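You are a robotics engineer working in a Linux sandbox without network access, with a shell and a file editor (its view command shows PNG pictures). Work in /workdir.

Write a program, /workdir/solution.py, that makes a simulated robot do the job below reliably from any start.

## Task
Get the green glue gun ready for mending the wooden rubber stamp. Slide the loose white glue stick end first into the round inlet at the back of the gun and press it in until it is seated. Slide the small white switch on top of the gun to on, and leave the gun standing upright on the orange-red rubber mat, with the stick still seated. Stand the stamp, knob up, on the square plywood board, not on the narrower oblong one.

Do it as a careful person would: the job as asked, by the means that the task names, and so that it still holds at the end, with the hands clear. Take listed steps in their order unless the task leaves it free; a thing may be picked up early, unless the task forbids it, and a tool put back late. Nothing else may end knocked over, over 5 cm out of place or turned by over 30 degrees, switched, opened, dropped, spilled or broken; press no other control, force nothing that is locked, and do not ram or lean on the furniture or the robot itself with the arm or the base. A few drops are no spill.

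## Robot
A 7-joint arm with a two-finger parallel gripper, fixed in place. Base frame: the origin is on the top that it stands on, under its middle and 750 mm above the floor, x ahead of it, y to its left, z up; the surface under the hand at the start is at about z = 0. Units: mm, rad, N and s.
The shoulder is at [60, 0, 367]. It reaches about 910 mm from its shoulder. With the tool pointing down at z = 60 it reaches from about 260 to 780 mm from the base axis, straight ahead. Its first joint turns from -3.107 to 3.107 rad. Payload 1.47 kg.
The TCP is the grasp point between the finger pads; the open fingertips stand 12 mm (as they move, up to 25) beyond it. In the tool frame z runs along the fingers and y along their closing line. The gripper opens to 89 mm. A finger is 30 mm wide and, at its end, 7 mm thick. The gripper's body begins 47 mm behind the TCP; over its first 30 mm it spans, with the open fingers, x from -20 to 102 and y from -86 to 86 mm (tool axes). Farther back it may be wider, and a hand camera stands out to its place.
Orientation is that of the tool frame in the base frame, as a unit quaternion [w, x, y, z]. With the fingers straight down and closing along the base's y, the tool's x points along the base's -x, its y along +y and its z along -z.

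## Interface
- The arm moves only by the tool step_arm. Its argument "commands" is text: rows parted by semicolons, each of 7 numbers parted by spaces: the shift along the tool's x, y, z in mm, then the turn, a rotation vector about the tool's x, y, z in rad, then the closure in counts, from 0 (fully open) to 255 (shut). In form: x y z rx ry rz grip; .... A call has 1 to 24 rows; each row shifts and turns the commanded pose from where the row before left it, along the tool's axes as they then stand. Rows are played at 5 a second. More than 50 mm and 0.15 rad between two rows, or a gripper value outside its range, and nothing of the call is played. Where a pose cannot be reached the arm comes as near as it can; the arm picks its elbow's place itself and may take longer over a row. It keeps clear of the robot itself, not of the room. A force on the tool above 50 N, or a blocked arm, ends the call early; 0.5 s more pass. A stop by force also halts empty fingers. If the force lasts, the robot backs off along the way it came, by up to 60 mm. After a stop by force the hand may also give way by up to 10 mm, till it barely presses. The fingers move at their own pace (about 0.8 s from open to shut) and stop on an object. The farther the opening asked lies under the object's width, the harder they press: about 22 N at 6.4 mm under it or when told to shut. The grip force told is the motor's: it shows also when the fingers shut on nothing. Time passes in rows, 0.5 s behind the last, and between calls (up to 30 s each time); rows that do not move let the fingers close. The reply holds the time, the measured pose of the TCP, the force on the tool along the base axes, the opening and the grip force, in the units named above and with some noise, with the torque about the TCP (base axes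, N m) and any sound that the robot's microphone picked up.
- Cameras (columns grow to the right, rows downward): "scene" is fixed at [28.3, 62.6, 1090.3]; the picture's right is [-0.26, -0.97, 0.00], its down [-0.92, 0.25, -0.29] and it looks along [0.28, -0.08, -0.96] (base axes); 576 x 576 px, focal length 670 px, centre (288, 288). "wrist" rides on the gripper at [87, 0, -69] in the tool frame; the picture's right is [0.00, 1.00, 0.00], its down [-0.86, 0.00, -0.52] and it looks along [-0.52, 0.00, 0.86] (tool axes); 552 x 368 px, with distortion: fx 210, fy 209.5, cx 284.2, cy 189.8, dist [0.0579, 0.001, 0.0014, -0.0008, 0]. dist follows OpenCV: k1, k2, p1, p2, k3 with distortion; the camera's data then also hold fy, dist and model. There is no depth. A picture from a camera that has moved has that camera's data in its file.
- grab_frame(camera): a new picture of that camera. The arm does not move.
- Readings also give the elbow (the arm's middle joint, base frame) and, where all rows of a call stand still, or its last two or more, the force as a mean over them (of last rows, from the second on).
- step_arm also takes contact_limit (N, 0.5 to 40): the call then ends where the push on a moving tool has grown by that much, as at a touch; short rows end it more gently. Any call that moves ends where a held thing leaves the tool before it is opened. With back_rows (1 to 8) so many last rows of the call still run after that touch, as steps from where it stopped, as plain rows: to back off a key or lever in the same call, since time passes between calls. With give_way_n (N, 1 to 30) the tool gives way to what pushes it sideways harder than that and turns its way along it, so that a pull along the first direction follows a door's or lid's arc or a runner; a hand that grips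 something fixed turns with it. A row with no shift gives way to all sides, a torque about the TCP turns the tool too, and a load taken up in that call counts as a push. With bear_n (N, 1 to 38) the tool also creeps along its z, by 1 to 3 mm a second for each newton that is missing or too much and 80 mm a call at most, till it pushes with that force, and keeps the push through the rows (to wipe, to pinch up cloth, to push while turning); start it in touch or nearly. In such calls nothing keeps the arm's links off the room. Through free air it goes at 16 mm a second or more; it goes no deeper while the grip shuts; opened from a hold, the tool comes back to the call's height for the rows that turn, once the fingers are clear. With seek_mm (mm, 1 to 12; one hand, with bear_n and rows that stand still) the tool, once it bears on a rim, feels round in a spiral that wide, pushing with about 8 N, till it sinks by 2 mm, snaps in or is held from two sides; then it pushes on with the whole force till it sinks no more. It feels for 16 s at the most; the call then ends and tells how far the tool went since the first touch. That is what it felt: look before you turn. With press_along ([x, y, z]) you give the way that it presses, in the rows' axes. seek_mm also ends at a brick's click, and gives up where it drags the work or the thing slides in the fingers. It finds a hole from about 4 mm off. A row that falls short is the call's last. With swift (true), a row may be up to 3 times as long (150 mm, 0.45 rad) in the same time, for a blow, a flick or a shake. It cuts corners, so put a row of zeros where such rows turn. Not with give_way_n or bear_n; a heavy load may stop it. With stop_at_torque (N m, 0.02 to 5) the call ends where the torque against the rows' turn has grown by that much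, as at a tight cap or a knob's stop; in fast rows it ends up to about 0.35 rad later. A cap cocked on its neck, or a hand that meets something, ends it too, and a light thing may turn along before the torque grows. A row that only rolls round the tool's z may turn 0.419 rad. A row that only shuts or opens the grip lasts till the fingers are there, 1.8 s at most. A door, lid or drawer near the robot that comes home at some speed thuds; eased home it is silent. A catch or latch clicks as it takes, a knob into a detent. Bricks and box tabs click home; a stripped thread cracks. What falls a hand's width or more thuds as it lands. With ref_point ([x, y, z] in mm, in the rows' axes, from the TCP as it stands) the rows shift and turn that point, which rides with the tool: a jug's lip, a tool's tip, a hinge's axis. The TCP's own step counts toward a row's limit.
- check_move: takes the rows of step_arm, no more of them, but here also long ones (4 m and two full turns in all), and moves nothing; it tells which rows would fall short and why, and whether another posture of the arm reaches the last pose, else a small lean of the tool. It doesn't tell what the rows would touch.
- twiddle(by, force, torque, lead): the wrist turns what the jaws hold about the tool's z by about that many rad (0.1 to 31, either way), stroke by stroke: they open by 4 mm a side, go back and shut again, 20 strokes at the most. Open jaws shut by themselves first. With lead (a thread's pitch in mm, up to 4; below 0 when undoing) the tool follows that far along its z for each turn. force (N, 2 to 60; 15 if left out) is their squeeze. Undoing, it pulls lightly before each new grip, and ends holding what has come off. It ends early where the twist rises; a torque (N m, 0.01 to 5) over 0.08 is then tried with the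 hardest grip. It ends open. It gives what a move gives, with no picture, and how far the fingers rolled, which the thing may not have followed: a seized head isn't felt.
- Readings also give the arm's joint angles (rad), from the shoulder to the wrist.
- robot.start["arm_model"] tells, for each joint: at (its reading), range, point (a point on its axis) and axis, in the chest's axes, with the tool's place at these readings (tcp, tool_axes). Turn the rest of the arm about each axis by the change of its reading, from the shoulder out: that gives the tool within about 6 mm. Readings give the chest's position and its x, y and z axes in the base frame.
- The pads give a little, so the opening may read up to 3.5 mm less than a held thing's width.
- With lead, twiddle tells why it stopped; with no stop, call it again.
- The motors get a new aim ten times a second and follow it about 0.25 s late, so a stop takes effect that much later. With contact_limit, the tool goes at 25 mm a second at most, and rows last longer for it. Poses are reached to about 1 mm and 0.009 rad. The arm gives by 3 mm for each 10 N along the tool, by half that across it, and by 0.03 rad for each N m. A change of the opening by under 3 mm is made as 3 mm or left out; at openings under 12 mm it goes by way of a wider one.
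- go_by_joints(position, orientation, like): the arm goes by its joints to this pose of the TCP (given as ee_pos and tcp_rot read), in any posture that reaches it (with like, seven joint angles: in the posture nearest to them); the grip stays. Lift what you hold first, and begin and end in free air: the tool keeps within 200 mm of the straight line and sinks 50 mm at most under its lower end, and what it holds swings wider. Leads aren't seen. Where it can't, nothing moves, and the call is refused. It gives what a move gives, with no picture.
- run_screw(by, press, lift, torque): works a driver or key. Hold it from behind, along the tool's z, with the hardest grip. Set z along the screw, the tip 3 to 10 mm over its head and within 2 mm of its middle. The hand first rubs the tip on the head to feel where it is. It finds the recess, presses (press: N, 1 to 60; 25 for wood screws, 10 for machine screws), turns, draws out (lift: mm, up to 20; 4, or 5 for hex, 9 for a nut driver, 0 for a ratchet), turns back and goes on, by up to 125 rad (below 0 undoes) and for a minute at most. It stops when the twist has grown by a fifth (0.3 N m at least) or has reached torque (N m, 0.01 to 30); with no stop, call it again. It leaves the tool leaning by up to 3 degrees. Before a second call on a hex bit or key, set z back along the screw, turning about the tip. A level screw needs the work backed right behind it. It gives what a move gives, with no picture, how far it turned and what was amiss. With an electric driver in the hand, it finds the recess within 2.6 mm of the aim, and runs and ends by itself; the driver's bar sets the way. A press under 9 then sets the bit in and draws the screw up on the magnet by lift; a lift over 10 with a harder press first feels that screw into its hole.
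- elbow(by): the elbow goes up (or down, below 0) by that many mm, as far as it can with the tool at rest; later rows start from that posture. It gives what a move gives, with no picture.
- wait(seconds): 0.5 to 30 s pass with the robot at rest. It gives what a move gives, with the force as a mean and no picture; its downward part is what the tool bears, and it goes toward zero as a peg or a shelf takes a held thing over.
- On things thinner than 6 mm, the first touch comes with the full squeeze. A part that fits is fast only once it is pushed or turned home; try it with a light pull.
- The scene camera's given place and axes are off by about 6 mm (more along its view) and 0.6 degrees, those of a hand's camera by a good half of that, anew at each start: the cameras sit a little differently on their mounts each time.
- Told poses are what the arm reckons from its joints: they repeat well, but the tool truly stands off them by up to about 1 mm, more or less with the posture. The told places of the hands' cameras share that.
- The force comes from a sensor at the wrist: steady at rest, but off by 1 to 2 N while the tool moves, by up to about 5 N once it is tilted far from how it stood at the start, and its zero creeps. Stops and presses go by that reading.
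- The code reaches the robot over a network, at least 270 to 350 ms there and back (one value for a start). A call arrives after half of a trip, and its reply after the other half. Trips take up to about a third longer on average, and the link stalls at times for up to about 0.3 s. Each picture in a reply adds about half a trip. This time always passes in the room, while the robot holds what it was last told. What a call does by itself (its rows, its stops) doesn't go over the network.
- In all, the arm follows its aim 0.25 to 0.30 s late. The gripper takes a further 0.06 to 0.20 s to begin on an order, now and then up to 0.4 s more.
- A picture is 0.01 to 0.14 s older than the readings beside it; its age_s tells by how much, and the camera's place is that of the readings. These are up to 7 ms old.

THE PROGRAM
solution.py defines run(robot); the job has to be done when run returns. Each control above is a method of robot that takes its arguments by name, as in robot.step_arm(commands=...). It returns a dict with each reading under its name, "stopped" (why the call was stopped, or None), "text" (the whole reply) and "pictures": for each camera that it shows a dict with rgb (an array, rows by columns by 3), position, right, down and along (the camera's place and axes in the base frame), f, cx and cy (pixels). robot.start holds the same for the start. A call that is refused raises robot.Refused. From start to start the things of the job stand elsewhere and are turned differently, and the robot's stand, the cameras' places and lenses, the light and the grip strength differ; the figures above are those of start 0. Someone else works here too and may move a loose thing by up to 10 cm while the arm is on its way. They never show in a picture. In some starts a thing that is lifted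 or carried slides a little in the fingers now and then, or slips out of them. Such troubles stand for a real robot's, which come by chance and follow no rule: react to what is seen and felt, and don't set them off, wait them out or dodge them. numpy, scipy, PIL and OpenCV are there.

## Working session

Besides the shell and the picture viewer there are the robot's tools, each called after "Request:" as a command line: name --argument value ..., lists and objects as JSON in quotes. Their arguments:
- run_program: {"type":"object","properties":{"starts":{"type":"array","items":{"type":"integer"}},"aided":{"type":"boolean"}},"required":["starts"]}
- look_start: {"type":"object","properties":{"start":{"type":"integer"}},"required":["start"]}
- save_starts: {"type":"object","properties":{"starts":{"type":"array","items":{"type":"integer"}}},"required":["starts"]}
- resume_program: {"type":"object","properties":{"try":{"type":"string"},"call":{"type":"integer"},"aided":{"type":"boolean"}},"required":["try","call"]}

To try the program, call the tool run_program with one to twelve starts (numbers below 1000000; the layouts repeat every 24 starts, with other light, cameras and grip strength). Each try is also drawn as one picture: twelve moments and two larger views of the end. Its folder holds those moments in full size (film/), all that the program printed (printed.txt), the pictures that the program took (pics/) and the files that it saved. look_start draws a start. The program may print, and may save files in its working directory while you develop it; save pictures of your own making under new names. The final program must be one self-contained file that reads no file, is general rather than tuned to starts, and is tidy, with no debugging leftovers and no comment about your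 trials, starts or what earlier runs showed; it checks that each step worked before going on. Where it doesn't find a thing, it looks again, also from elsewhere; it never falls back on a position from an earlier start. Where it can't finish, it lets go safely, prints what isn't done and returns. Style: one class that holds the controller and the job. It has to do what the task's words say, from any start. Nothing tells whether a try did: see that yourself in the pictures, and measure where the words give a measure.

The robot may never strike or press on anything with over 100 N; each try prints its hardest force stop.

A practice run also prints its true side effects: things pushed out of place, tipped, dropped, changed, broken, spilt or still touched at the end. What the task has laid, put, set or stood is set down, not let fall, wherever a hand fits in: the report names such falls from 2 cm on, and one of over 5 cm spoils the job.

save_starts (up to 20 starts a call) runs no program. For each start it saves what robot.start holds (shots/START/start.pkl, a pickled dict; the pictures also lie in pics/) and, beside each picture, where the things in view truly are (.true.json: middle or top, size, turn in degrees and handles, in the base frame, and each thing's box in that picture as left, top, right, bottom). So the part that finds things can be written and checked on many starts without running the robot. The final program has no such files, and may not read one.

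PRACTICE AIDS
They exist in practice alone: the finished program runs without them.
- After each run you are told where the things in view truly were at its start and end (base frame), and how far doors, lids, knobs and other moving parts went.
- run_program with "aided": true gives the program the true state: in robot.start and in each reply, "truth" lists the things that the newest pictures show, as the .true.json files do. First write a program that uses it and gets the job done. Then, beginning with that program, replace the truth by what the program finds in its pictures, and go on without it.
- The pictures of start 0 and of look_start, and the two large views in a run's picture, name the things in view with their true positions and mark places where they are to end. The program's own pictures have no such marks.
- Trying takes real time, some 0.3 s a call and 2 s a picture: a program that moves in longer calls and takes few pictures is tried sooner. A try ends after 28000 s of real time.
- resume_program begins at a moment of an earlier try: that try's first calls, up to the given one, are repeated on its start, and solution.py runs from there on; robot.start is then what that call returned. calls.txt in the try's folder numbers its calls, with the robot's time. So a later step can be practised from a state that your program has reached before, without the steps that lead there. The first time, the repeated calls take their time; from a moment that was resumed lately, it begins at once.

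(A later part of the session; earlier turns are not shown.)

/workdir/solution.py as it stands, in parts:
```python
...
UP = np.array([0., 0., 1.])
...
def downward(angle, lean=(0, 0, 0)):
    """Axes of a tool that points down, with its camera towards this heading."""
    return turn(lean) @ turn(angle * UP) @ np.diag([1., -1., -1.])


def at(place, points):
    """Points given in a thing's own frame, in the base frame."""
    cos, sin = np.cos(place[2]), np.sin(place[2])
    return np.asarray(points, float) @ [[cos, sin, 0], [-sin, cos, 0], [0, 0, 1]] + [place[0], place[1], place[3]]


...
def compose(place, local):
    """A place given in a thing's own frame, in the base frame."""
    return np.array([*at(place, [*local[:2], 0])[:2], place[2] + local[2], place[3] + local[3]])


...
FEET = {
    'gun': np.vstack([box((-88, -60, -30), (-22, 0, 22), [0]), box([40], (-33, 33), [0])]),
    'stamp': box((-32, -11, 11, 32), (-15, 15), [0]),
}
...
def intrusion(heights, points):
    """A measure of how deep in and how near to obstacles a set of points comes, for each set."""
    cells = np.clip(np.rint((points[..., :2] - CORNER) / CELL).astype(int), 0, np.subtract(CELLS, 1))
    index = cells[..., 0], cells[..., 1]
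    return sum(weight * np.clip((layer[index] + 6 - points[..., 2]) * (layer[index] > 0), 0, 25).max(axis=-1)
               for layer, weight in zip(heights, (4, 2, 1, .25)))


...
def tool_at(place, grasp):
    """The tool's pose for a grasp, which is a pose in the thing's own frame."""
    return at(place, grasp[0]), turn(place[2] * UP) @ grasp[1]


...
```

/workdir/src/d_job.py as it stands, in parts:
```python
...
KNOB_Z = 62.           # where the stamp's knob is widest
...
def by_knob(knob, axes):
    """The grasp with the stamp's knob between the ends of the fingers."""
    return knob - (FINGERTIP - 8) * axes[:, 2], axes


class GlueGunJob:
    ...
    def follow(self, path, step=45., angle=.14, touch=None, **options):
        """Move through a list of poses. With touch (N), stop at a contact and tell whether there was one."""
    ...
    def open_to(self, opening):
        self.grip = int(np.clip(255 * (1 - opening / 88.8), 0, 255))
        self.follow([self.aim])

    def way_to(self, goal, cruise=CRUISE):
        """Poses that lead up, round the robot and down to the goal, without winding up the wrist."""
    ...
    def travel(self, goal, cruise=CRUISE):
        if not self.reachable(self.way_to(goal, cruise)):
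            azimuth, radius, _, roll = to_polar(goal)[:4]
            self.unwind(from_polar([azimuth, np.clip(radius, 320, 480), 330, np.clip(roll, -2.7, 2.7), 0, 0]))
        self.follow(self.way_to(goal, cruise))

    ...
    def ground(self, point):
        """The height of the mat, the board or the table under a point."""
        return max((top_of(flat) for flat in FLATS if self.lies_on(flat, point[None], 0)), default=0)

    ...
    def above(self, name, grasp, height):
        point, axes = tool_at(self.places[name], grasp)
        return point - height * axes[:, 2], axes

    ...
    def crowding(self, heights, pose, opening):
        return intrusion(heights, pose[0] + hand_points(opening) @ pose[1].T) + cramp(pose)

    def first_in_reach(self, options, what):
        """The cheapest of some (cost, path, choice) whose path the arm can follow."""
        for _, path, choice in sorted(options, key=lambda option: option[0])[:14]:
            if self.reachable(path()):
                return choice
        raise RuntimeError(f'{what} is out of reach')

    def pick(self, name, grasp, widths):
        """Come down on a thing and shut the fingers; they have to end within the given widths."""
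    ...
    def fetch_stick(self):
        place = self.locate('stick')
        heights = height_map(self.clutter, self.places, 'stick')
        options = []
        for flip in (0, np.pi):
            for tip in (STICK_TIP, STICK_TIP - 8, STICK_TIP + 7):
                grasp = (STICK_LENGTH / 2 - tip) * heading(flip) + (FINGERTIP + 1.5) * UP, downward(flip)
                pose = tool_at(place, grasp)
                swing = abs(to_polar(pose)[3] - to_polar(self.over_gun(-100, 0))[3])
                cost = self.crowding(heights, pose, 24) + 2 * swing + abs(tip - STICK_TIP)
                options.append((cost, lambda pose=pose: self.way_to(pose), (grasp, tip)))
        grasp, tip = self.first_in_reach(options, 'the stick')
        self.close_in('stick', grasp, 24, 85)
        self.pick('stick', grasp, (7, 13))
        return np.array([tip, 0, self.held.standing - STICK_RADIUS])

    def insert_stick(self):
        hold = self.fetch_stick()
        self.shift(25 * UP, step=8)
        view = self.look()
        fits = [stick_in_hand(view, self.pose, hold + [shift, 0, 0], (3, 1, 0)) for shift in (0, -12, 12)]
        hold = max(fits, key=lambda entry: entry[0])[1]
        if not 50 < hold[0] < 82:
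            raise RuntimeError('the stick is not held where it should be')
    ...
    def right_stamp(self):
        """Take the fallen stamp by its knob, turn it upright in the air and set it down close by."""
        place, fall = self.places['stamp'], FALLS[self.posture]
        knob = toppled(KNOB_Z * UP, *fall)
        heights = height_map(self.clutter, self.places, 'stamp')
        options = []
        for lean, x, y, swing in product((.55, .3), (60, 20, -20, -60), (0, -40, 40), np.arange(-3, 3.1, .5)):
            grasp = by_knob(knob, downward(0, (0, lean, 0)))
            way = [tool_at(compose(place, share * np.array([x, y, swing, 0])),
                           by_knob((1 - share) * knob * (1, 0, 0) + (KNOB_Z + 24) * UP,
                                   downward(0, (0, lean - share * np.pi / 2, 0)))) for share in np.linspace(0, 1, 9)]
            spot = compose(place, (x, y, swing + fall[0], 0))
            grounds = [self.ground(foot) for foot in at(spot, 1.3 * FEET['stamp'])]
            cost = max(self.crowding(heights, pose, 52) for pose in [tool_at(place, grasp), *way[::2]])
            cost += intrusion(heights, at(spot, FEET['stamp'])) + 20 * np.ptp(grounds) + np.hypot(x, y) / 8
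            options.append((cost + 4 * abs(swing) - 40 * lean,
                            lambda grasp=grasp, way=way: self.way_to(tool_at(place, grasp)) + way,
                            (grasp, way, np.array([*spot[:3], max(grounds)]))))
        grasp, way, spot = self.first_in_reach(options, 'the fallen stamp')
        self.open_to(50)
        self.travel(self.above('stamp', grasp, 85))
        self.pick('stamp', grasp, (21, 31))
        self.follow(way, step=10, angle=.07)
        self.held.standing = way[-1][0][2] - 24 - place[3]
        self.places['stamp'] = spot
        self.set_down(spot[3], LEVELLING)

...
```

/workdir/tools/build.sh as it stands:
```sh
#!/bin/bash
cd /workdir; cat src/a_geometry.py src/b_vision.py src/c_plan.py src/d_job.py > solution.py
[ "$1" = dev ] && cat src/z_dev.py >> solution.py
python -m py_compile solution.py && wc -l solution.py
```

```bash
cd /workdir; cat src/b_vision.py
```

```text
# The things, each as convex parts in its own frame. The gun's x points to its nozzle.
STICK_LENGTH, STICK_RADIUS = 100., 5.5
INLET_X, BORE_DEPTH, BORE_Z = -75., 56., 95.
SWITCH_X, SWITCH_Z, SWITCH_STROKE = -54.4, 121., 9.
FLATS = ('mat', 'board')
FALLS = {'stamp on its side': (np.pi / 2, 1.58, 15), 'stamp on its end': (0, 1.88, 25)}
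HANDLE = [lathe([(22, 6.5), (40, 6.5)], upright=True), lathe([(40, 6.5), (60, 13), (68, 12), (73, 8)], upright=True)]
SHAPES = {
    'stick': [lathe([(-50, STICK_RADIUS), (50, STICK_RADIUS)], height=STICK_RADIUS)],
    'gun': [lathe([(INLET_X, 12.4), (-63, 16), (0, 16.8), (25, 17), (49, 14.6), (60.5, 9)], height=BORE_Z),
            slab([(-71, 80), (-68, 55), (-38, 53), (30, 78)], 12),
            slab([(-68, 55), (-76, 8), (-46, 8), (-40, 55)], 12)],
    'stamp': [box((-32, 32), (-15, 15), (17, 20)), lathe([(45, 7), (60, 14), (68, 14), (76, 7)], upright=True)],
    'stamp top': [box((-32, -14), (-15, 15), [20]), box((14, 32), (-15, 15), [20]),
                  lathe([(71, 11), (76, 7)], upright=True)],
    'stamp on its side': [box((-32, 32), [15], (2, 20)), *HANDLE],
    'stamp on its end': [box([-32], (-15, 15), (2, 20)), *HANDLE],
    'board': [box((-47.5, 47.5), (-47.5, 47.5), [5])],
    'mat': [box((-125, 125), (-65, 65), [6])],
}
SHAPES |= {name: [toppled(part, *fall) for part in SHAPES[name]] for name, fall in FALLS.items()}
OPEN_FINGER = [box((-15, 15), (45, 51), (-45, 10.3)), box((-15, 15), (45, 53), (-45, -4.7))]
COLOURS = {'stick': 'white', 'gun': 'green', 'board': 'wood', 'mat': 'red', 'stamp top': 'raised'}
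COLOURS |= dict.fromkeys(['stamp', *FALLS], 'stamp')
SYMMETRY = dict.fromkeys(SHAPES, np.pi) | dict.fromkeys(['gun', *FALLS], 2 * np.pi) | {'board': np.pi / 2}


def top_of(support):
    return SHAPES[support][0][0, 2]


def ramp(values, middle, width):
    return np.clip((values - middle) / width + .5, 0, 1)


def develop(picture, offset, tones, board=None):
    """A view: the picture freed of distortion, as maps of how well each pixel fits each colour.

    Colours are judged against the table top, whose tone for this camera gathers in the list tones.
    The stamp has the board's colour, so at the board's place only what is lit and raised counts for it.
    """
    lens = np.array([[picture['f'], 0, picture['cx']], [0, picture.get('fy', picture['f']), picture['cy']], [0, 0, 1]])
    axes = np.array([picture['right'], picture['down'], picture['along']], float)
    view = SimpleNamespace(eye=np.asarray(picture['position'], float) + offset, matrix=lens @ axes)
    image = cv2.GaussianBlur(picture['rgb'].astype(np.float32), (0, 0), .6)
    image = np.dstack([image, np.ones_like(image[..., 0])])
    if 'dist' in picture:
        image = cv2.undistort(image, lens, np.asarray(picture['dist'], float))
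    view.inside = image[..., 3] > .99
    logs = np.log(image[..., :3] + 4)
    red, yellow, light = logs[..., 0] - logs[..., 1], logs[..., 1] - logs[..., 2], logs[..., 1]

    top = box(np.arange(200, 500, 4.), np.arange(-200, 300, 4.), [0])
    top = np.array([sample(view, layer, top) for layer in (red, yellow)])
    top = top[:, (top[0] > .25) & (top[1] > .4)]
    if top.shape[1] > 1000:
        tones.append(np.median(top, axis=1))
    tone = np.median(tones, axis=0) if tones else (.43, .65)
    red, yellow = red - np.float32(tone[0]), yellow - np.float32(tone[1])
    table = view.inside & (abs(red) < .07) & (abs(yellow) < .2)
    light = light - np.median(light[table if table.sum() > 1000 else view.inside])

    grey, green = -(red + yellow / 2), yellow / 2 - red
    pale = ramp(grey, .24, .16) * ramp(-green, -.33, .1) * ramp(light, .2, .3)
    around = cv2.GaussianBlur(light * pale, (0, 0), 6) / (cv2.GaussianBlur(pale, (0, 0), 6) + 1e-3)
    view.colour = {
        'pale': pale,
        'raised': pale * ramp(light - around, .04, .14),
        'white': cv2.dilate(ramp(grey, .55, .1) * ramp(-yellow, .38, .1), np.ones((3, 3))) * ramp(light, .6, .5),
        'plain': ramp(grey, .45, .2) * ramp(-yellow, .28, .2) * ramp(light, -.05, .3),
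        'bright': ramp(light, .65, .2),
        'wood': pale * ramp(-grey, -.63, .08),
        'green': ramp(green, .24, .3) * ramp(-red, .28, .3),
        'red': ramp(-green, .24, .2) * ramp(light, -.3, .3),
        'crimson': ramp(red - yellow, .5, .2),
        'dark': ramp(grey, .33, .3) * ramp(-light, -.1, .3) * ramp(-green, -.3, .1),
    }
    view.colour['not green'] = 1 - view.colour['green']
    on_board = outline(view, [] if board is None else model_of('board')(board), 1)
    view.colour['stamp'] = np.where(on_board, ramp(view.colour['raised'], .5, .3), pale)
    return view


def project(view, points):
    pixels = (points - view.eye) @ view.matrix.T
    return pixels[..., :2] / np.maximum(pixels[..., 2:], 1)


def unproject(view, pixels, height):
    rays = np.column_stack([pixels, np.ones(len(pixels))]) @ np.linalg.inv(view.matrix).T
    return view.eye + rays * (height - view.eye[2]) / np.minimum(rays[:, 2:], -.05)


def sample(view, layer, points):
    """A map's values where these points appear, NaN for those outside the picture."""
    columns, rows = np.moveaxis(np.rint(project(view, points)).astype(int), -1, 0)
    index = np.clip(rows, 0, layer.shape[0] - 1), np.clip(columns, 0, layer.shape[1] - 1)
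    return np.where((rows == index[0]) & (columns == index[1]) & view.inside[index], layer[index], np.nan)


def outline(view, parts, grow):
    mask = np.zeros(view.inside.shape, np.uint8)
    for part in parts:
        cv2.fillConvexPoly(mask, cv2.convexHull(np.int32(np.clip(project(view, part), -1e4, 1e4))), 1)
    return cv2.dilate(mask, np.ones((2 * grow + 1,) * 2)) > 0


def window(view, colour, parts, margin, size, hidden):
    """A rescaled cut-out round these parts, in which outlines are compared with a colour."""
    pixels = project(view, np.vstack(parts))
    centre = np.vstack(parts).mean(axis=0)
    per_mm = np.linalg.norm(view.matrix[0] - view.matrix[2] * (view.matrix[0] @ view.matrix[2])) / max(
        (centre - view.eye) @ view.matrix[2], 30)
    low = np.maximum(pixels.min(axis=0), -150) - margin * per_mm - 4
    high = np.minimum(pixels.max(axis=0), 700) + margin * per_mm + 4
    zoom = size / max(*(high - low), 8)
    shape = tuple(np.maximum((high - low) * zoom, 8).astype(int))
    warp = np.column_stack([np.eye(2) * zoom, -low * zoom])
    match = cv2.warpAffine(view.colour[colour], warp, shape)
    seen = cv2.warpAffine(view.inside.astype(np.float32), warp, shape)
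    for name in hidden:
        seen *= 1 - cv2.warpAffine(view.colour[name], warp, shape) * (1 - match)
    reach = (4 * per_mm + 1.5) * zoom
    around = cv2.GaussianBlur(match * seen, (0, 0), reach) / (cv2.GaussianBlur(seen, (0, 0), reach) + 1e-3)

    def draw(parts):
        mask = np.zeros(match.shape, np.uint8)
        for part in parts:
            corners = np.clip((project(view, part) - low) * zoom, -1e4, 1e4)
            cv2.fillConvexPoly(mask, cv2.convexHull(np.int32(corners * 16)), 1, cv2.LINE_8, 4)
        return mask

    return SimpleNamespace(draw=draw, low=low, zoom=zoom, reach=reach, vote=(2 * match - 1) * seen,
                           gain=(match - .25 - around / 2) * seen)


def fit(view, colour, model, start, steps, hidden=('dark',)):
    """Adjust a model's parameters till its outline covers the colour; gives (quality, parameters).

    Parameters with a step of 0 stay fixed. The quality is 1 for an outline that is filled, free and fully in view.
    """
    start, steps = np.asarray(start, float), np.diag(steps)[np.nonzero(steps)]
    cut = window(view, colour, model(start), 14, 330, hidden)

    def loss(change):
        mask = cut.draw(model(start + change @ steps))
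        return -cv2.mean(cut.gain, mask)[0] * cv2.countNonZero(mask) + change @ change

    best = np.zeros(len(steps))
    for spread in (1., -.4):
        simplex = np.vstack([best, best + spread * np.eye(len(steps))])
        best = minimize(loss, best, method='Nelder-Mead',
                        options={'initial_simplex': simplex, 'xatol': .02, 'fatol': 5., 'maxfev': 150}).x
    mask = cut.draw(model(start + best @ steps))
    depth = cv2.distanceTransform(mask, cv2.DIST_L2, 3) - cv2.distanceTransform(1 - mask, cv2.DIST_L2, 3)
    slack = .7 * cut.zoom + .008 * mask.sum() ** .5
    band = (abs(depth) > slack) & (abs(depth) < 2 * slack + .035 * mask.sum() ** .5)
    rim, ring = (np.uint8(band & (mask == side)) for side in (1, 0))
    quality = min(cv2.mean(cut.vote, rim)[0], cv2.mean(cut.vote, mask)[0] + .2, -cv2.mean(cut.vote, ring)[0])
    return quality, start + best @ steps


def model_of(name):
    return lambda place: [at(place, part) for part in SHAPES[name]]


def refine(view, name, place, steps=(3, 3, .06, 0)):
    hidden = {'gun': ('dark', 'white'), 'mat': ('dark', 'white', 'green')}.get(name, ('dark',))
    quality, place = fit(view, COLOURS[name], model_of(name), place, steps, hidden)
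    return quality + .35 * (name == 'stamp top'), place    # light and shade never fit as neatly as a colour


def nozzle_first(view, place):
    """Of the two ways that a gun's barrel may point, the one with the switch behind and the collar ahead."""
    def marks(place):
        spots = (('white', box(range(-70, -35, 3), (-3, 0, 3), [119])), ('red', box(range(55, 78, 2), (-5, 0, 5), [98])))
        return sum(np.nansum(sample(view, view.colour[colour], at(place, points))) for colour, points in spots)
    return max(place, np.array([*at(place, [-17, 0, 0])[:2], place[2] + np.pi, place[3]]), key=marks)


def search(view, name, centre, support, margin):
    """The best fit of a thing, turned any way, within a margin round a point, as (quality, place)."""
    model, height = model_of(name), support + np.vstack(SHAPES[name])[:, 2].mean()
    cut = window(view, COLOURS[name], model([*centre, 0, support]) + model([*centre, np.pi / 2, support]),
                 margin, 130, ('dark',))
    anchor = (project(view, np.array([*centre, height])) - cut.low) * cut.zoom
    guesses = [(-np.inf, [*centre, 0, support])]
    for angle in np.arange(0, np.pi * (1 + (name in FALLS)), np.pi / 18):
        mask = np.float32(cut.draw(model([*centre, angle, support])))
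        left, top, width, depth = cv2.boundingRect(np.uint8(mask))
        if width:
            scores = cv2.matchTemplate(cut.gain, mask[top:top + depth, left:left + width], cv2.TM_CCORR)
            _, score, _, corner = cv2.minMaxLoc(scores)
            pixel = (anchor + corner - (left, top)) / cut.zoom + cut.low
            guesses.append((score, [*unproject(view, [pixel], height)[0, :2], angle, support]))
    place = np.array(max(guesses)[1])
    return refine(view, name, nozzle_first(view, place) if name == 'gun' else place)


def find(view, name):
    """Every place where the view shows something like this thing, as (quality, place)."""
    points = np.vstack(SHAPES[name])
    length, height = np.linalg.norm(np.ptp(points, axis=0)), points[:, 2].mean()
    mask = np.uint8((view.colour[COLOURS[name]] > .5) & view.inside)
    mask = cv2.morphologyEx(mask, cv2.MORPH_OPEN, np.ones((2, 2) if name == 'stick' else (3, 3)))
    found = []
    for contour in cv2.findContours(mask, cv2.RETR_EXTERNAL, cv2.CHAIN_APPROX_NONE)[0]:
        if cv2.contourArea(contour) >= 40:
            centre, sides, _ = cv2.minAreaRect(np.float32(unproject(view, contour[:, 0], height)[:, :2]))
            if .4 * length < max(sides) < 2.2 * length and 90 < apart(centre, ARM_AXIS) < 720:
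                found.append(search(view, name, centre, 0, max(sides) / 2))
    return found


def camera_offset(view, pose):
    """How far the hand camera sits from its told place, in tool axes, as the open fingers show it."""
    pads = SimpleNamespace(**vars(view))
    pads.inside = view.inside.copy()
    pads.inside[int(project(view, pose[0] + pose[1] @ [0, 0, -6])[1]):] = False

    def fingers(shift):
        return [pose[0] + (part * (1, side, 1) - shift) @ pose[1].T for part in OPEN_FINGER for side in (-1, 1)]
    return fit(pads, 'dark', fingers, np.zeros(3), (2, 2, 2), hidden=())


def droop(length):
    """How far the end of a stick that stands out of the inlet by this length hangs below the bore's axis."""
    return .6 + 2.1 * length / max(STICK_LENGTH - length, 15) * np.clip((length - 48) / 4, 0, 1)


def stick_in_gun(view, gun):
    """How far the stick stands out of the gun's inlet; None where the inlet is empty."""
    def tail(length):
        points = lathe([(INLET_X - length[0], STICK_RADIUS), (INLET_X, STICK_RADIUS)], height=BORE_Z)
        points[:len(points) // 2, 2] -= droop(length[0])
        return [at(gun, points)]

    lengths = np.arange(14, 100, 2.)
    line = at(gun, [[INLET_X - length, 0, BORE_Z - droop(length)] for length in lengths])
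    white = np.nan_to_num(sample(view, view.colour['white'], line)) > .4
    if white[:12].mean() < .75:
        return None
    return fit(view, 'white', tail, [lengths[np.argmax(np.cumsum(white - .5))] - 3], [2], ('dark', 'green'))[1][0]


def switch_travel(view, gun):
    """How far the gun's switch, a gap in the green of its barrel, stands from off; None where it is not seen."""
    def switch(travel):
        return [at(gun, box(SWITCH_X + travel[0] + np.array([-6, 6]), travel[1] + np.array([-5, 5]), (113, 120.5)))]

    quality, travel = fit(view, 'not green', switch, [SWITCH_STROKE / 2, 0], [3, 1], hidden=())
    return travel[0] if quality > .1 and -3 < travel[0] < SWITCH_STROKE + 3 else None


def stick_in_hand(view, pose, hold, steps):
    """Fit the held stick, given by hold: its tip in the tool's frame."""
    def stick(tip):
        return [pose[0] + (lathe([(-STICK_LENGTH, STICK_RADIUS), (0, STICK_RADIUS)]) + tip) @ pose[1].T]

    front = SimpleNamespace(**vars(view))
    front.inside = view.inside.copy()
    front.inside[int(project(view, pose[0] + pose[1] @ [24, 0, 21])[1]):] = False
    return fit(front, 'plain', stick, hold, steps, hidden=()) if front.inside.any() else (0, hold)


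def stick_girth(view, pose, hold):
    """How wide the held stick looks near its tip, in pixels; this changes when it tilts in the fingers."""
    (column, top), (_, bottom) = project(view, pose[0] + (hold - [[7, 0, 0], [20, 0, 0]]) @ pose[1].T).astype(int)
    return np.median(view.colour['plain'][top:bottom, column - 17:column + 18].sum(axis=1))


def trace_cord(views, gun):
    """Follow the gun's cord; gives a point far along it and the angle it winds round the gun's foot."""
    lines = []
    for view in views:
        dark = view.colour['dark']
        covered = cv2.dilate(np.maximum(view.colour['green'], cv2.erode(dark, np.ones((7, 7)))), np.ones((9, 9)))
        lines.append(np.where(covered > .5, np.nan, cv2.dilate(dark, np.ones((3, 3)))))
    foot = at(gun, [-59, 0, 0])
    beam = np.array([[*at(gun, [-90, 0, 0])[:2], gun[2] + np.pi, 0, 0]])   # x, y, direction, winding, score
    best = beam[0]
    for _ in range(70):
        bends = np.tile([-.4, -.2, 0, .2, .4], len(beam))
        beam = np.repeat(beam, 5, axis=0)
        before = bearing((beam[:, :2] - foot[:2]).T)
        beam[:, 2] += bends
        beam[:, :2] += 6 * np.column_stack([np.cos(beam[:, 2]), np.sin(beam[:, 2])])
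        beam[:, 3] += wrap(bearing((beam[:, :2] - foot[:2]).T) - before)
        points = np.column_stack([beam[:, :2], np.full(len(beam), 3)])
        dark = np.fmax.reduce([sample(view, line, points) for view, line in zip(views, lines)])
        beam[:, 4] += np.where(np.isnan(dark), -.15, np.minimum(8 * dark - 3, 1)) - abs(bends) / 2
        beam[:, 4] -= 3 * (abs(within(gun, points)[:, :2] - (-59, 0)) < (27, 19)).all(axis=1)
        beam[:, 4] -= 5 * (abs(beam[:, 2] - gun[2] - np.pi) > 4.4)
        beam = beam[np.argsort(-beam[:, 4])]
        beam = beam[np.sort(np.unique(np.rint(beam[:, :3] / (3, 3, .2)), axis=0, return_index=True)[1])][:300]
        best = max(best, beam[0].copy(), key=lambda state: state[4])
        beam = beam[beam[:, 4] > best[4] - 10]
        if not len(beam):
            break
    return np.array([*best[:2], 0]) + 100 * heading(gun[2] + np.pi + best[3]), best[3]
```

```bash
cd /workdir; python3 - <<'EOF'
p='src/d_job.py'
s=open(p).read()
old=s[s.index("        options = []\n        for lean, x, y, swing in product((.55, .3)"):s.index("        self.pick('stamp', grasp, (21, 31))\n        self.follow(way, step=10, angle=.07)")]
new='''        options = []
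        for lean in (.55, .4, .2):
            grasp = by_knob(knob, downward(0, (0, lean, 0)))
            options.append((self.crowding(heights, tool_at(place, grasp), 52) - 40 * lean,
                            lambda grasp=grasp: self.way_to(self.above('stamp', grasp, 60), 180), (lean, grasp)))
        lean, grasp = self.first_in_reach(options, 'the fallen stamp')
        self.open_to(50)
        self.travel(self.above('stamp', grasp, 60), 180)
        options = []
        for x, y, swing in product((60, 20, -20, -60), (0, -40, 40), np.arange(-3, 3.1, .5)):
            way = [tool_at(compose(place, share * np.array([x, y, swing, 0])),
                           by_knob((1 - share) * knob * (1, 0, 0) + (KNOB_Z + 24) * UP,
                                   downward(0, (0, lean - share * np.pi / 2, 0)))) for share in np.linspace(0, 1, 9)]
            spot = compose(place, (x, y, swing + fall[0], 0))
            grounds = [self.ground(foot) for foot in at(spot, 1.3 * FEET['stamp'])]
            cost = max(self.crowding(heights, pose, 52) for pose in way[::2]) + 4 * abs(swing) + np.hypot(x, y) / 8
            cost += intrusion(heights, at(spot, FEET['stamp'])) + 20 * np.ptp(grounds)
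            options.append((cost, lambda way=way: way, (way, np.array([*spot[:3], max(grounds)]))))
        way, spot = self.first_in_reach(options, 'a place to stand the fallen stamp')
'''
s=s.replace(old,new)
open(p,'w').write(s)
EOF
tools/build.sh dev; cat tools/dev_tip.py >> solution.py; cat runs/036_start10/dev.txt | cut -c1-200 | tail -22
```

```text
1281 solution.py
[70] TIP at [264.5 266.8 102.4] 0.3 2
!!! Setback: the stamp has slipped out of the fingers.
[82] > recover
[82]   unwind [ 1.4  0.1 -0.8  3.1  2.5  1.2 -2.8]
[88] > stand_stamp
[90]   see #13 board True q=1.00 shift 1.1 err [ 1.6 -1.7  0.5]
[103]   see_stamp #16 False stamp [0.97, 0.92, 0.31] [259.1 253.    1.2   0. ] [287.0, 312.0, 38.0] 0
[107]   unwind [ 3.  -0.8 -1.6  2.   2.3 -1.2 -2.3]
[131] survey offset [-1.7  0.5 -1.3] gun [-3.6 -1.5 -0.1] mat [ 1.7 -0.9  0.5] board [ 1.6 -1.7  0.5] stick [ 1.  -1.1  0. ] stamp [ 136.8 -153.8  -19.2]
[150]   see_stamp #27 True stamp [0.74, 0.71, 0.79] [288.7 311.3   1.    0. ] [287.0, 312.0, 38.0] 0
[150]   plan the stamp checks 1 cost 6.8
[159]   see #28 stamp True q=0.95 shift 2.7 err [1.1 0.8 0.5]
[165]   picked stamp 27.6 [286.4 313.6  79.3] polar [ 0.6 -0.  -0. ] j [ 1.3  0.3 -0.3  2.5  0.3  0.3 -0.8]
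[165]   plan the way to the board checks 1 cost 139.6 lift 95.0 44.3 turn -40.2 from [286.9 313.3] mid [381.3 218.8] to [438.3  97.2]
[190]   inhand #29 stamp [-2.7 -0.5 38.8] tilt 2 op 27.1
[190]   see #29 board True q=0.85 shift 1.9 err [ 0.6 -0.1  0.4]
[199] > stand_stamp
[202]   see #30 board True q=1.00 shift 1.4 err [-0.  -1.4  0.5]
[214]   see_stamp #33 True stamp top [0.84, 0.74, 0.6] [4.362e+02 9.500e+01 4.000e-01 5.000e+00] [437.0, 97.0, 43.0] 0
[214] > recover
[214]   unwind [ 0.9 -0.  -0.7  2.3 -0.   0.9  0. ]
!!! True
```

Request:
run_program --starts '[6,1,4,7,12,17]' --aided true

```text
start 6: the program ran to its end; ended at 166 s after 110 calls; force stops 0; side effects: none; picture: runs/037_start6/film.png
truly, at the start (base frame, mm): hot melt stick middle [177.0, -205.0, 5.0], turned -135.0 degrees; glue gun inlet top [276.0, -434.0, 95.0], turned -137.0 degrees; glue gun switch middle [251.0, -461.0, 117.0], slid to 0.0 (shut 0.0, open 9.0); rubber stamp middle [318.0, 31.0, 38.0], turned 95.0 degrees; plywood coaster blank middle [488.0, -96.0, 3.0], turned -81.0 degrees; glue gun middle [288.0, -420.0, 56.0], turned 47.0 degrees; iron rest top [-12.0, -470.0, 6.0], turned -18.0 degrees; silicone iron rest middle [-12.0, -470.0, 3.0], turned -18.0 degrees; glue drip tile middle [362.0, -274.0, 3.0], turned 49.0 degrees
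truly, at the end (base frame, mm): hot melt stick middle [177.0, -205.0, 5.0], turned -135.0 degrees; glue gun inlet top [276.0, -434.0, 95.0], turned -137.0 degrees; glue gun switch middle [251.0, -461.0, 117.0], slid to 0.0 (shut 0.0, open 9.0); rubber stamp middle [489.0, -94.0, 43.0], turned 61.0 degrees; plywood coaster blank middle [487.0, -97.0, 3.0], turned -81.0 degrees; glue gun middle [288.0, -420.0, 56.0], turned 47.0 degrees; iron rest top [-12.0, -470.0, 6.0], turned -18.0 degrees; glue pump middle [556.0, 52.0, 166.0], slid to -0.0 (shut 0.0, open 13.0); flat paste brush middle [406.0, 18.0, 87.0], turned 45.0 degrees; brush pot middle [424.0, 0.0, 40.0], turned 45.0 degrees; dryer switch middle [506.0, -230.0, 58.0], slid to 0.0 (shut 0.0, open 9.0); glue pump bottle middle [566.0, 42.0, 67.0], turned -135.0 degrees; craft dryer middle [523.0, -212.0, 27.0], turned 45.0 degrees; glue drip tile middle [362.0, -274.0, 3.0], turned 49.0 degrees; plywood offcut middle [329.0, 117.0, 2.0], turned 131.0 degrees; blank gift card middle [190.0, 120.0, 0.0], its own corners [[182.0, 47.0, 0.0], [259.0, 148.0, 0.0], [198.0, 194.0, 0.0], [122.0, 92.0, 0.0]], 100% lying open
truly, parts that move: glue gun switch slides from 0 (shut) to 9 (open) mm: 0 at the start, 0 to 0 on the way, 0 at the end; dryer switch slides from 0 (shut) to 9 (open) mm: 0 at the start, 0 to 0 on the way, 0 at the end; glue pump slides from 0 (shut) to 13 (open) mm: -0 at the start, -0 to -0 on the way, -0 at the end; shavings drawer slides from 0 (shut) to 50 (open) mm: 0 at the start, 0 to 0 on the way, 0 at the end
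[85] TIP at [487.5 -95.5 102.8] 1.0 1
Setback: the stamp has slipped out of the fingers.
True

start 1: the program ran to its end; ended at 221 s after 150 calls; force stops 0; side effects: none; picture: runs/037_start1/film.png
truly, at the start (base frame, mm): hot melt stick middle [220.0, 280.0, 5.0], turned -90.0 degrees; glue gun inlet top [421.0, 196.0, 95.0], turned -26.0 degrees; glue gun switch middle [455.0, 184.0, 117.0], slid to 0.0 (shut 0.0, open 9.0); rubber stamp middle [84.0, 427.0, 38.0], turned -9.0 degrees; plywood coaster blank middle [256.0, 376.0, 3.0], turned -151.0 degrees; glue gun middle [402.0, 201.0, 56.0], turned 162.0 degrees; iron rest top [350.0, -36.0, 6.0], turned -152.0 degrees
truly, at the end (base frame, mm): hot melt stick middle [220.0, 280.0, 5.0], turned -90.0 degrees; glue gun inlet top [421.0, 196.0, 95.0], turned -26.0 degrees; glue gun switch middle [455.0, 184.0, 117.0], slid to 0.0 (shut 0.0, open 9.0); rubber stamp middle [255.0, 377.0, 43.0], turned -150.0 degrees; plywood coaster blank middle [256.0, 377.0, 3.0], turned -151.0 degrees; glue gun middle [402.0, 201.0, 56.0], turned 162.0 degrees; iron rest top [350.0, -36.0, 6.0], turned -152.0 degrees; glue drip tile middle [400.0, 362.0, 3.0], turned 94.0 degrees; flat paste brush middle [224.0, 600.0, 87.0], turned 90.0 degrees; dryer switch middle [470.0, 495.0, 58.0], slid to 0.0 (shut 0.0, open 9.0); brush pot middle [250.0, 600.0, 40.0], turned 90.0 degrees; craft dryer middle [470.0, 520.0, 27.0], turned 90.0 degrees
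truly, parts that move: glue gun switch slides from 0 (shut) to 9 (open) mm: 0 at the start, 0 to 0 on the way, 0 at the end; dryer switch slides from 0 (shut) to 9 (open) mm: 0 at the start, 0 to 0 on the way, 0 at the end; glue gun trigger slides from 0 (shut) to 13 (open) mm: -0 at the start, -0 to -0 on the way, -0 at the end
[84] TIP at [240.  359.2 103.3] 0.8 3
Setback: the stamp has slipped out of the fingers.
[113]   see_stamp #16 True stamp on its side [0.78, 0.9, 0.81] [171.9 332.    3.3   0. ] [173.0, 331.0, 15.0] 91
True

start 4: the program ran to its end; ended at 204 s after 141 calls; force stops 0; side effects: none; picture: runs/037_start4/film.png
truly, at the start (base frame, mm): hot melt stick middle [318.0, 78.0, 5.0], turned -135.0 degrees; glue gun inlet top [431.0, -173.0, 95.0], turned -166.0 degrees; glue gun switch middle [397.0, -185.0, 117.0], slid to 0.0 (shut 0.0, open 9.0); rubber stamp middle [194.0, 148.0, 38.0], turned -145.0 degrees; plywood coaster blank middle [198.0, 325.0, 3.0], turned 9.0 degrees; glue gun middle [448.0, -166.0, 56.0], turned 19.0 degrees; glue drip tile middle [503.0, 8.0, 3.0], turned 49.0 degrees; dryer switch middle [647.0, 53.0, 58.0], slid to 0.0 (shut 0.0, open 9.0); craft dryer middle [665.0, 71.0, 27.0], turned 45.0 degrees
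truly, at the end (base frame, mm): hot melt stick middle [318.0, 78.0, 5.0], turned -135.0 degrees; glue gun inlet top [431.0, -173.0, 95.0], turned -166.0 degrees; glue gun switch middle [397.0, -185.0, 117.0], slid to 0.0 (shut 0.0, open 9.0); rubber stamp middle [198.0, 325.0, 43.0], turned -117.0 degrees; plywood coaster blank middle [198.0, 325.0, 3.0], turned 9.0 degrees; glue gun middle [448.0, -166.0, 56.0], turned 19.0 degrees; iron rest top [156.0, -227.0, 6.0], turned 122.0 degrees; blank gift card middle [332.0, 403.0, 0.0], its own corners [[324.0, 329.0, 0.0], [400.0, 431.0, 0.0], [340.0, 477.0, 0.0], [263.0, 375.0, 0.0]], 100% lying open; grey mug middle [-93.0, 384.0, 51.0], turned 71.0 degrees; ribbon reel middle [-57.0, 240.0, 8.0], turned 5.0 degrees; scrap bowl middle [354.0, 566.0, 26.0], turned 45.0 degrees; flat paste brush middle [547.0, 301.0, 87.0], turned 45.0 degrees; plywood offcut middle [470.0, 399.0, 2.0], turned 131.0 degrees
truly, parts that move: glue gun switch slides from 0 (shut) to 9 (open) mm: 0 at the start, 0 to 0 on the way, 0 at the end; dryer switch slides from 0 (shut) to 9 (open) mm: 0 at the start, 0 to 0 on the way, 0 at the end; glue gun trigger slides from 0 (shut) to 13 (open) mm: -0 at the start, -0 to -0 on the way, -0 at the end; glue pump slides from 0 (shut) to 13 (open) mm: -0 at the start, -0 to -0 on the way, -0 at the end
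[69] TIP at [211.1 263.  102.3] 0.7 1
Setback: the stamp has slipped out of the fingers.
[97]   see_stamp #16 True stamp on its side [0.87, 0.9, 0.94] [265.1 192.7   5.3   0. ] [265.0, 192.0, 15.0] 91
True

start 7: the program ran to its end; ended at 150 s after 103 calls; force stops 0; side effects: none; picture: runs/037_start7/film.png
truly, at the start (base frame, mm): hot melt stick middle [270.0, -120.0, 5.0], turned -90.0 degrees; glue gun inlet top [539.0, -252.0, 95.0], turned 163.0 degrees; glue gun switch middle [504.0, -243.0, 117.0], slid to 0.0 (shut 0.0, open 9.0); rubber stamp middle [338.0, 15.0, 38.0], turned 111.0 degrees; plywood coaster blank middle [200.0, 24.0, 3.0], turned -118.0 degrees; glue gun middle [558.0, -256.0, 56.0], turned -15.0 degrees; iron rest top [235.0, -368.0, 6.0], turned -171.0 degrees; silicone iron rest middle [235.0, -368.0, 3.0], turned -171.0 degrees
truly, at the end (base frame, mm): hot melt stick middle [270.0, -120.0, 5.0], turned -90.0 degrees; glue gun inlet top [539.0, -252.0, 95.0], turned 163.0 degrees; glue gun switch middle [504.0, -243.0, 117.0], slid to 0.0 (shut 0.0, open 9.0); rubber stamp middle [200.0, 26.0, 43.0], turned 109.0 degrees; plywood coaster blank middle [200.0, 24.0, 3.0], turned -118.0 degrees; glue gun middle [558.0, -256.0, 56.0], turned -15.0 degrees; iron rest top [235.0, -368.0, 6.0], turned -171.0 degrees; dryer switch middle [520.0, 95.0, 58.0], slid to 0.0 (shut 0.0, open 9.0); flat paste brush middle [274.0, 200.0, 87.0], turned 90.0 degrees; glue pump middle [356.0, 330.0, 166.0], slid to -0.0 (shut 0.0, open 13.0); craft dryer middle [520.0, 120.0, 27.0], turned 90.0 degrees; glue drip tile middle [450.0, -38.0, 3.0], turned 94.0 degrees; brush pot middle [300.0, 200.0, 40.0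], turned 90.0 degrees; glue pump bottle middle [370.0, 330.0, 67.0], turned -90.0 degrees; glue gun trigger middle [546.0, -254.0, 56.0], slid to -0.0 (shut 0.0, open 13.0)
truly, parts that move: glue gun switch slides from 0 (shut) to 9 (open) mm: 0 at the start, 0 to 0 on the way, 0 at the end; glue gun trigger slides from 0 (shut) to 13 (open) mm: -0 at the start, -0 to -0 on the way, -0 at the end; dryer switch slides from 0 (shut) to 9 (open) mm: 0 at the start, 0 to 0 on the way, 0 at the end; glue pump slides from 0 (shut) to 13 (open) mm: -0 at the start, -0 to -0 on the way, -0 at the end; ink pad lid turns from 0 (shut) to 180 (open) degrees: 180 at the start, 180 to 180 on the way, 180 at the end
[64] TIP at [301.8  21.7 101.7] 0.3 1
Setback: the stamp has slipped out of the fingers.
True

start 12: the program ran to its end; ended at 490 s after 398 calls; force stops 0; side effects: stamp tipped; stamp was not pressed home; picture: runs/037_start12/film.png
truly, at the start (base frame, mm): hot melt stick middle [270.0, -120.0, 5.0], turned -90.0 degrees; glue gun inlet top [436.0, -181.0, 95.0], turned 44.0 degrees; glue gun switch middle [463.0, -156.0, 117.0], slid to 0.0 (shut 0.0, open 9.0); rubber stamp middle [158.0, -224.0, 38.0], turned -131.0 degrees; plywood coaster blank middle [165.0, 330.0, 3.0], turned 106.0 degrees; glue gun middle [422.0, -194.0, 56.0], turned -138.0 degrees; iron rest top [390.0, -378.0, 6.0], turned -99.0 degrees
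truly, at the end (base frame, mm): hot melt stick middle [270.0, -120.0, 5.0], turned -90.0 degrees; glue gun inlet top [436.0, -181.0, 95.0], turned 44.0 degrees; glue gun switch middle [463.0, -156.0, 117.0], slid to 0.0 (shut 0.0, open 9.0); rubber stamp middle [288.0, 181.0, 89.0], turned -7.0 degrees; plywood coaster blank middle [165.0, 330.0, 3.0], turned 106.0 degrees; glue gun middle [422.0, -194.0, 56.0], turned -138.0 degrees; iron rest top [390.0, -378.0, 6.0], turned -99.0 degrees; glue pump middle [356.0, 330.0, 166.0], slid to -0.0 (shut 0.0, open 13.0); flat paste brush middle [274.0, 193.0, 88.0], turned 88.0 degrees; glue pump bottle middle [370.0, 330.0, 67.0], turned -90.0 degrees; brush pot middle [300.0, 200.0, 40.0], turned 90.0 degrees; plywood offcut middle [150.0, 215.0, 2.0], turned 176.0 degrees; sponge middle [150.0, 530.0, 16.0]; scrap bowl middle [-50.0, 250.0, 26.0], turned 90.0 degrees; ink pad middle [350.0, 475.0, 6.0], turned 90.0 degrees; rinsing jar middle [0.0, 550.0, 48.0], turned 90.0 degrees
truly, parts that move: glue gun switch slides from 0 (shut) to 9 (open) mm: 0 at the start, 0 to 0 on the way, 0 at the end; dryer switch slides from 0 (shut) to 9 (open) mm: 0 at the start, 0 to 0 on the way, 0 at the end; glue pump slides from 0 (shut) to 13 (open) mm: -0 at the start, -0 to -0 on the way, -0 at the end; glue gun trigger slides from 0 (shut) to 13 (open) mm: -0 at the start, -0 to -0 on the way, -0 at the end; ink pad lid turns from 0 (shut) to 180 (open) degrees: 180 at the start, 180 to 180 on the way, 180 at the end
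[100] TIP at [291.9 231.3 218.6] 0.7 3
Setback: the stamp has slipped out of the fingers.
[126]   see_stamp #16 False stamp [-0.28, 0.17, -0.08] [295.9 241.7   2.8   0. ] [288.0, 181.0, 89.0] 88
[168]   see_stamp #27 False stamp [-0.36, -0.3, -0.32] [ 1.769e+02  1.999e+02 -1.000e-01  0.000e+00] [288.0, 181.0, 89.0] 88
Setback: the stamp is not to be found.
[212]   see_stamp #39 False stamp [-0.25, 0.19, -0.02] [265.5 232.7   2.8   0. ] [288.0, 181.0, 89.0] 88
Setback: the stamp is not to be found.
[279]   see_stamp #59 False stamp [-0.35, -0.26, -0.3] [ 1.770e+02  1.998e+02 -1.000e-01  0.000e+00] [288.0, 181.0, 89.0] 88
[318]   see_stamp #70 False stamp [-0.27, -0.7, -0.27] [266.2 233.6   2.8   0. ] [288.0, 181.0, 89.0] 88
Setback: the stamp is not to be found.
[390]   see_stamp #90 False stamp [-0.35, -0.33, -0.3] [ 1.772e+02  1.995e+02 -1.000e-01  0.000e+00] [288.0, 181.0, 89.0] 88
Setback: the stamp is not to be found.
[436]   see_stamp #102 False stamp [-0.27, -0.72, 0.08] [267.8 232.    2.8   0. ] [288.0, 181.0, 89.0] 88
Setback: the stamp is not to be found.
False

start 17: the program ran to its end; ended at 214 s after 143 calls; force stops 0; side effects: none; picture: runs/037_start17/film.png
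truly, at the start (base frame, mm): hot melt stick middle [270.0, -120.0, 5.0], turned -90.0 degrees; glue gun inlet top [371.0, -286.0, 95.0], turned -12.0 degrees; glue gun switch middle [407.0, -292.0, 117.0], slid to 0.0 (shut 0.0, open 9.0); rubber stamp middle [205.0, -187.0, 38.0], turned -70.0 degrees; plywood coaster blank middle [302.0, 67.0, 3.0], turned -21.0 degrees; glue gun middle [353.0, -283.0, 56.0], turned 170.0 degrees; iron rest top [367.0, -451.0, 6.0], turned -93.0 degrees; glue drip tile middle [450.0, -38.0, 3.0], turned 94.0 degrees; dryer switch middle [520.0, 95.0, 58.0], slid to 0.0 (shut 0.0, open 9.0); craft dryer middle [520.0, 120.0, 27.0], turned 90.0 degrees
truly, at the end (base frame, mm): hot melt stick middle [270.0, -186.0, 6.0], turned 90.0 degrees; glue gun inlet top [371.0, -286.0, 95.0], turned -12.0 degrees; glue gun switch middle [407.0, -292.0, 117.0], slid to 0.0 (shut 0.0, open 9.0); rubber stamp middle [303.0, 66.0, 43.0], turned -6.0 degrees; plywood coaster blank middle [302.0, 67.0, 3.0], turned -21.0 degrees; glue gun middle [353.0, -283.0, 56.0], turned 170.0 degrees; iron rest top [367.0, -451.0, 6.0], turned -93.0 degrees; glue pump middle [356.0, 330.0, 166.0], slid to -0.0 (shut 0.0, open 13.0); flat paste brush middle [274.0, 200.0, 87.0], turned 90.0 degrees; dryer switch middle [520.0, 95.0, 58.0], slid to 0.0 (shut 0.0, open 9.0); craft dryer middle [520.0, 120.0, 27.0], turned 90.0 degrees; brush pot middle [300.0, 200.0, 40.0], turned 90.0 degrees; glue drip tile middle [450.0, -38.0, 3.0], turned 94.0 degrees; glue pump bottle middle [370.0, 330.0, 67.0], turned -90.0 degrees; plywood offcut middle [150.0, 215.0, 2.0], turned 176.0 degrees
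truly, parts that move: glue gun switch slides from 0 (shut) to 9 (open) mm: 0 at the start, 0 to 0 on the way, 0 at the end; dryer switch slides from 0 (shut) to 9 (open) mm: 0 at the start, 0 to 0 on the way, 0 at the end; glue pump slides from 0 (shut) to 13 (open) mm: -0 at the start, -0 to -0 on the way, -0 at the end; glue gun trigger slides from 0 (shut) to 13 (open) mm: -0 at the start, -0 to -0 on the way, -0 at the end
[68] TIP at [ 268.2 -125.5  103.9] 0.3 1
Setback: the stamp has slipped out of the fingers.
[97]   see_stamp #16 True stamp on its side [0.9, 0.94, 0.88] [315.1 -59.    1.1   0. ] [314.0, -58.0, 15.0] 91
True
```

```bash
cd /workdir; head -12 runs/037_start12/dev.txt | cut -c1-220; cat tools/path.py | head -40; cat tools/t_map.py | head -40; grep -h "plan the way to the board" runs/030_*/dev.txt runs/028_*/dev.txt runs/037_*/dev.txt| cut -c1-200
```

```text
[1]   unwind [-1.  -0.5  0.1  2.2  0.   1.4  2.2]
[22] survey offset [ 4.3 -1.6 -4. ] gun [-2.3  1.5 -0.3] mat [ 2.4 -2.3 -1. ] board [ 2.4  0.1 -0.6] stick [-0.   2.4 -0.8] stamp [-1.4  5.6 -1. ]
[22] > stand_stamp
[31]   see #8 board True q=1.00 shift 0.7 err [ 2.   0.6 -0.7]
[44]   see_stamp #11 True stamp [0.85, 0.92, 0.87] [ 161.3 -226.6    0.8    0. ] [158.0, -224.0, 38.0] 0
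[44]   plan the stamp checks 1 cost 1.8
[52]   see #12 stamp True q=0.94 shift 2.3 err [ 1.3  2.5 -0.1]
[59]   picked stamp 27.7 [ 158.6 -226.2   79. ] polar [-0.6 -0.  -0. ] j [-0.7  0.  -0.4  3.   0.1  0.1  0.5]
[59]   plan the way to the board checks 1 cost 62.5 lift 140.0 61.8 turn 137.5 from [ 159.  -226.6] mid [357.   16.2] to [163.8 331.8]
[100] TIP at [291.9 231.3 218.6] 0.7 3
!!! Setback: the stamp has slipped out of the fingers.
[109] > recover
import sys,pickle,numpy as np
c,P=pickle.load(open(f'runs/{sys.argv[1]}/clutter.pkl','rb'))
for k,(st,t,pose,F,T,op,j,h) in enumerate(P):
    if (float(sys.argv[2])<=t<=float(sys.argv[3])) if len(sys.argv)>3 else sys.argv[2] in [p[-1] for p in P[max(k-1,0):k+2]]: print(f'{t:.1f}',st,np.round(pose[0],1),'yaw',round(np.degrees(np.arctan2(pose[1][1,0],pose[1][0,0]))),'F',F,'T(tool)',np.round(np.array(T)@pose[1],2),op,h)
exec(open('/workdir/tools/vis.py').read())
ims=[]
for d in sys.argv[1:]:
    c,P=pickle.load(open(f'runs/{d}/clutter.pkl','rb')); L=list(logs(d)); e=L[8]
    S=[x for x in L[:8] if x['cam']=='wrist']
    vs=[develop(x['pic'],x['pose'][1]@e['offset'],list(e['tones'])) for x in S]
    c=clutter_heights(vs,e['places'])
    h=height_map(c,e['places'],None)[0]
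    im=cv2.applyColorMap(np.uint8(np.clip(h*1.3,0,255)),cv2.COLORMAP_JET); im[h==0]=40
    im=cv2.resize(im,None,fx=2.5,fy=2.5,interpolation=cv2.INTER_NEAREST)
    px=lambda p:tuple(int(v) for v in ((np.array(p[:2])-CORNER)/CELL*2.5+1.25)[::-1])
    for n in ('mat','board'): cv2.polylines(im,[cv2.convexHull(np.int32([px(q) for q in at(e['places'][n],SHAPES[n][0])]))],True,(255,255,255),1)
    for a,b in zip(P,P[1:]):
        if a[-1] and b[-1]: cv2.line(im,px(a[2][0]),px(b[2][0]),(255,0,255),1)
    im=im[::-1,::-1].copy()
    for n,t in L[-1]['truth'].items():
        p=t.get('centre',t.get('top')); x,y=px(p)
        if not any(k in n for k in ('gun','switch','stick','rest','stamp','coaster')): cv2.putText(im,n.split()[-1],(im.shape[1]-x,im.shape[0]-y),0,.35,(255,255,255),1)
    cv2.putText(im,d,(3,14),0,.5,(0,255,255),1); ims.append(im)
while len(ims)%3: ims.append(ims[0]*0)
cv2.imwrite('tmp/f.png',np.vstack([np.hstack(ims[i:i+3]) for i in range(0,len(ims),3)]))
[231]   plan the way to the board checks 1 cost 20.5 lift 24.0 24.0 turn -127.6 from [153.3 327.9] mid [297.6 253.3] to [478.7 204.7]
[518]   plan the way to the board checks 1 cost 128.3 lift 24.0 24.0 turn -24.1 from [ 83.2 426.8] mid [138.  295.4] to [255.1 376. ]
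[244]   plan the way to the board checks 1 cost 12.3 lift 24.0 24.0 turn -35.3 from [217.9 246.7] mid [321.4 219.2] to [419.6 149.5]
[227]   plan the way to the board checks 1 cost 12.3 lift 24.0 24.0 turn -17.2 from [ 503.4 -142.7] mid [ 466.3 -202.4] to [ 421.5 -254.3]
[241]   plan the way to the board checks 1 cost 16.3 lift 24.0 24.0 turn 19.6 from [195.6 149.1] mid [209.5 234.3] to [197.3 326.6]
[219]   plan the way to the board checks 1 cost 16.7 lift 24.0 24.0 turn -28.2 from [234.8  20.5] mid [258.  -25.7] to [267.8 -81.9]
[226]   plan the way to the board checks 1 cost 22.3 lift 24.0 24.0 turn -19.3 from [318.7  33.6] mid [355.9 -87.5] to [489.6 -95.4]
[223]   plan the way to the board checks 1 cost 12.3 lift 24.0 24.0 turn 7.2 from [338.  16.] mid [269.2  25. ] to [200.7  25.6]
[234]   plan the way to the board checks 1 cost 12.7 lift 24.0 24.0 turn 38.3 from [ 269.9 -231.5] mid [ 294.2 -127.6] to [278. -36.]
[224]   plan the way to the board checks 1 cost 12.3 lift 24.0 24.0 turn 82.4 from [  74.2 -226.6] mid [ 212.1 -148.7] to [258.3  -7.9]
[218]   plan the way to the board checks 1 cost 54.4 lift 95.0 62.3 turn 138.3 from [ 156.6 -226.8] mid [446.4  12.9] to [164.8 330.8]
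[217]   plan the way to the board checks 1 cost 39.9 lift 47.0 29.5 turn 152.4 from [  -1.5 -199. ] mid [ 204.9 -179.2] to [311.7  22.5]
[294]   plan the way to the board checks 1 cost 13.4 lift 24.0 turn 20.0 from [194.8 148.6] mid [209.7 234. ] to [198.7 326.7]
[246]   plan the way to the board checks 1 cost 9.5 lift 24.0 turn -27.9 from [236.6  19.6] mid [259.8 -26.1] to [270.  -81.7]
[238]   plan the way to the board checks 1 cost 63.5 lift 24.0 turn -19.7 from [316.2  29.6] mid [353.6 -91.1] to [486.7 -96.7]
[216]   plan the way to the board checks 1 cost 9.5 lift 24.0 turn 7.0 from [339.2  14.2] mid [270.6  23.1] to [202.1  24.1]
[232]   plan the way to the board checks 1 cost 9.7 lift 24.0 turn 38.9 from [ 268.9 -233.1] mid [ 294.4 -129.2] to [279.2 -37.1]
[255]   plan the way to the board checks 1 cost 9.5 lift 24.0 turn 86.2 from [  72.9 -226.2] mid [ 212.4 -149.9] to [260.7  -8.2]
[245]   plan the way to the board checks 1 cost 11.5 lift 24.0 turn -53.7 from [188.1 323.6] mid [316.1 220.8] to [436.   95.2]
[222]   plan the way to the board checks 1 cost 9.5 lift 24.0 turn 22.0 from [231.7 386. ] mid [146.1 370.5] to [ 72.9 338. ]
[220]   plan the way to the board checks 1 cost 54.8 lift 95.0 turn 139.2 from [ 156.4 -226.1] mid [447.   13.2] to [164.9 332.8]
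[243]   plan the way to the board checks 1 cost 58.8 lift 24.0 turn -26.8 from [180.4  97.6] mid [245.5  90.4] to [311.2  57.8]
[218]   plan the way to the board checks 1 cost 15.7 lift 24.0 turn 106.6 from [  58.6 -181.3] mid [ 256.8 -154.3] to [309.1  71.7]
[227]   plan the way to the board checks 1 cost 9.5 lift 24.0 turn 10.3 from [220.1  25.9] mid [299.8  60.2] to [374.2 108.1]
[62]   plan the way to the board checks 2 cost 150.2 lift 24.0 24.0 turn -64.3 from [ 85.  426.4] mid [131.4 266.7] to [255.  377.7]
[184]   plan the way to the board checks 1 cost 18.1 lift 24.0 24.0 turn -12.9 from [150.1 329.4] mid [199.4 357.5] to [255.5 378.4]
[59]   plan the way to the board checks 1 cost 62.5 lift 140.0 61.8 turn 137.5 from [ 159.  -226.6] mid [357.   16.2] to [163.8 331.8]
[60]   plan the way to the board checks 1 cost 12.3 lift 24.0 24.0 turn 67.2 from [ 206.2 -188.4] mid [293.3 -77.8] to [304.4  66.9]
[174]   plan the way to the board checks 1 cost 12.3 lift 24.0 24.0 turn 23.7 from [325.4 -39.1] mid [320.2  15.8] to [304.1  67. ]
[60]   plan the way to the board checks 1 cost 16.3 lift 24.0 24.0 turn 19.5 from [195. 149.] mid [209.6 234.4] to [198.4 326.9]
[164]   plan the way to the board checks 1 cost 12.3 lift 24.0 24.0 turn 28.0 from [276.2 177.7] mid [249.9 254.3] to [198.3 326.8]
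[66]   plan the way to the board checks 1 cost 36.9 lift 24.0 24.0 turn -18.7 from [316.8  29.2] mid [355.  -91.3] to [488.1 -95.7]
[130]   plan the way to the board checks 1 cost 12.3 lift 24.0 24.0 turn -4.0 from [525.1 -82.3] mid [506.9 -89.3] to [488.5 -95.7]
[59]   plan the way to the board checks 1 cost 12.3 lift 24.0 24.0 turn 6.6 from [340.2  14.6] mid [271.3  22.7] to [202.6  23.3]
[110]   plan the way to the board checks 1 cost 12.3 lift 24.0 24.0 turn 2.1 from [322.   35.1] mid [262.1  30.3] to [202.5  23.6]
```

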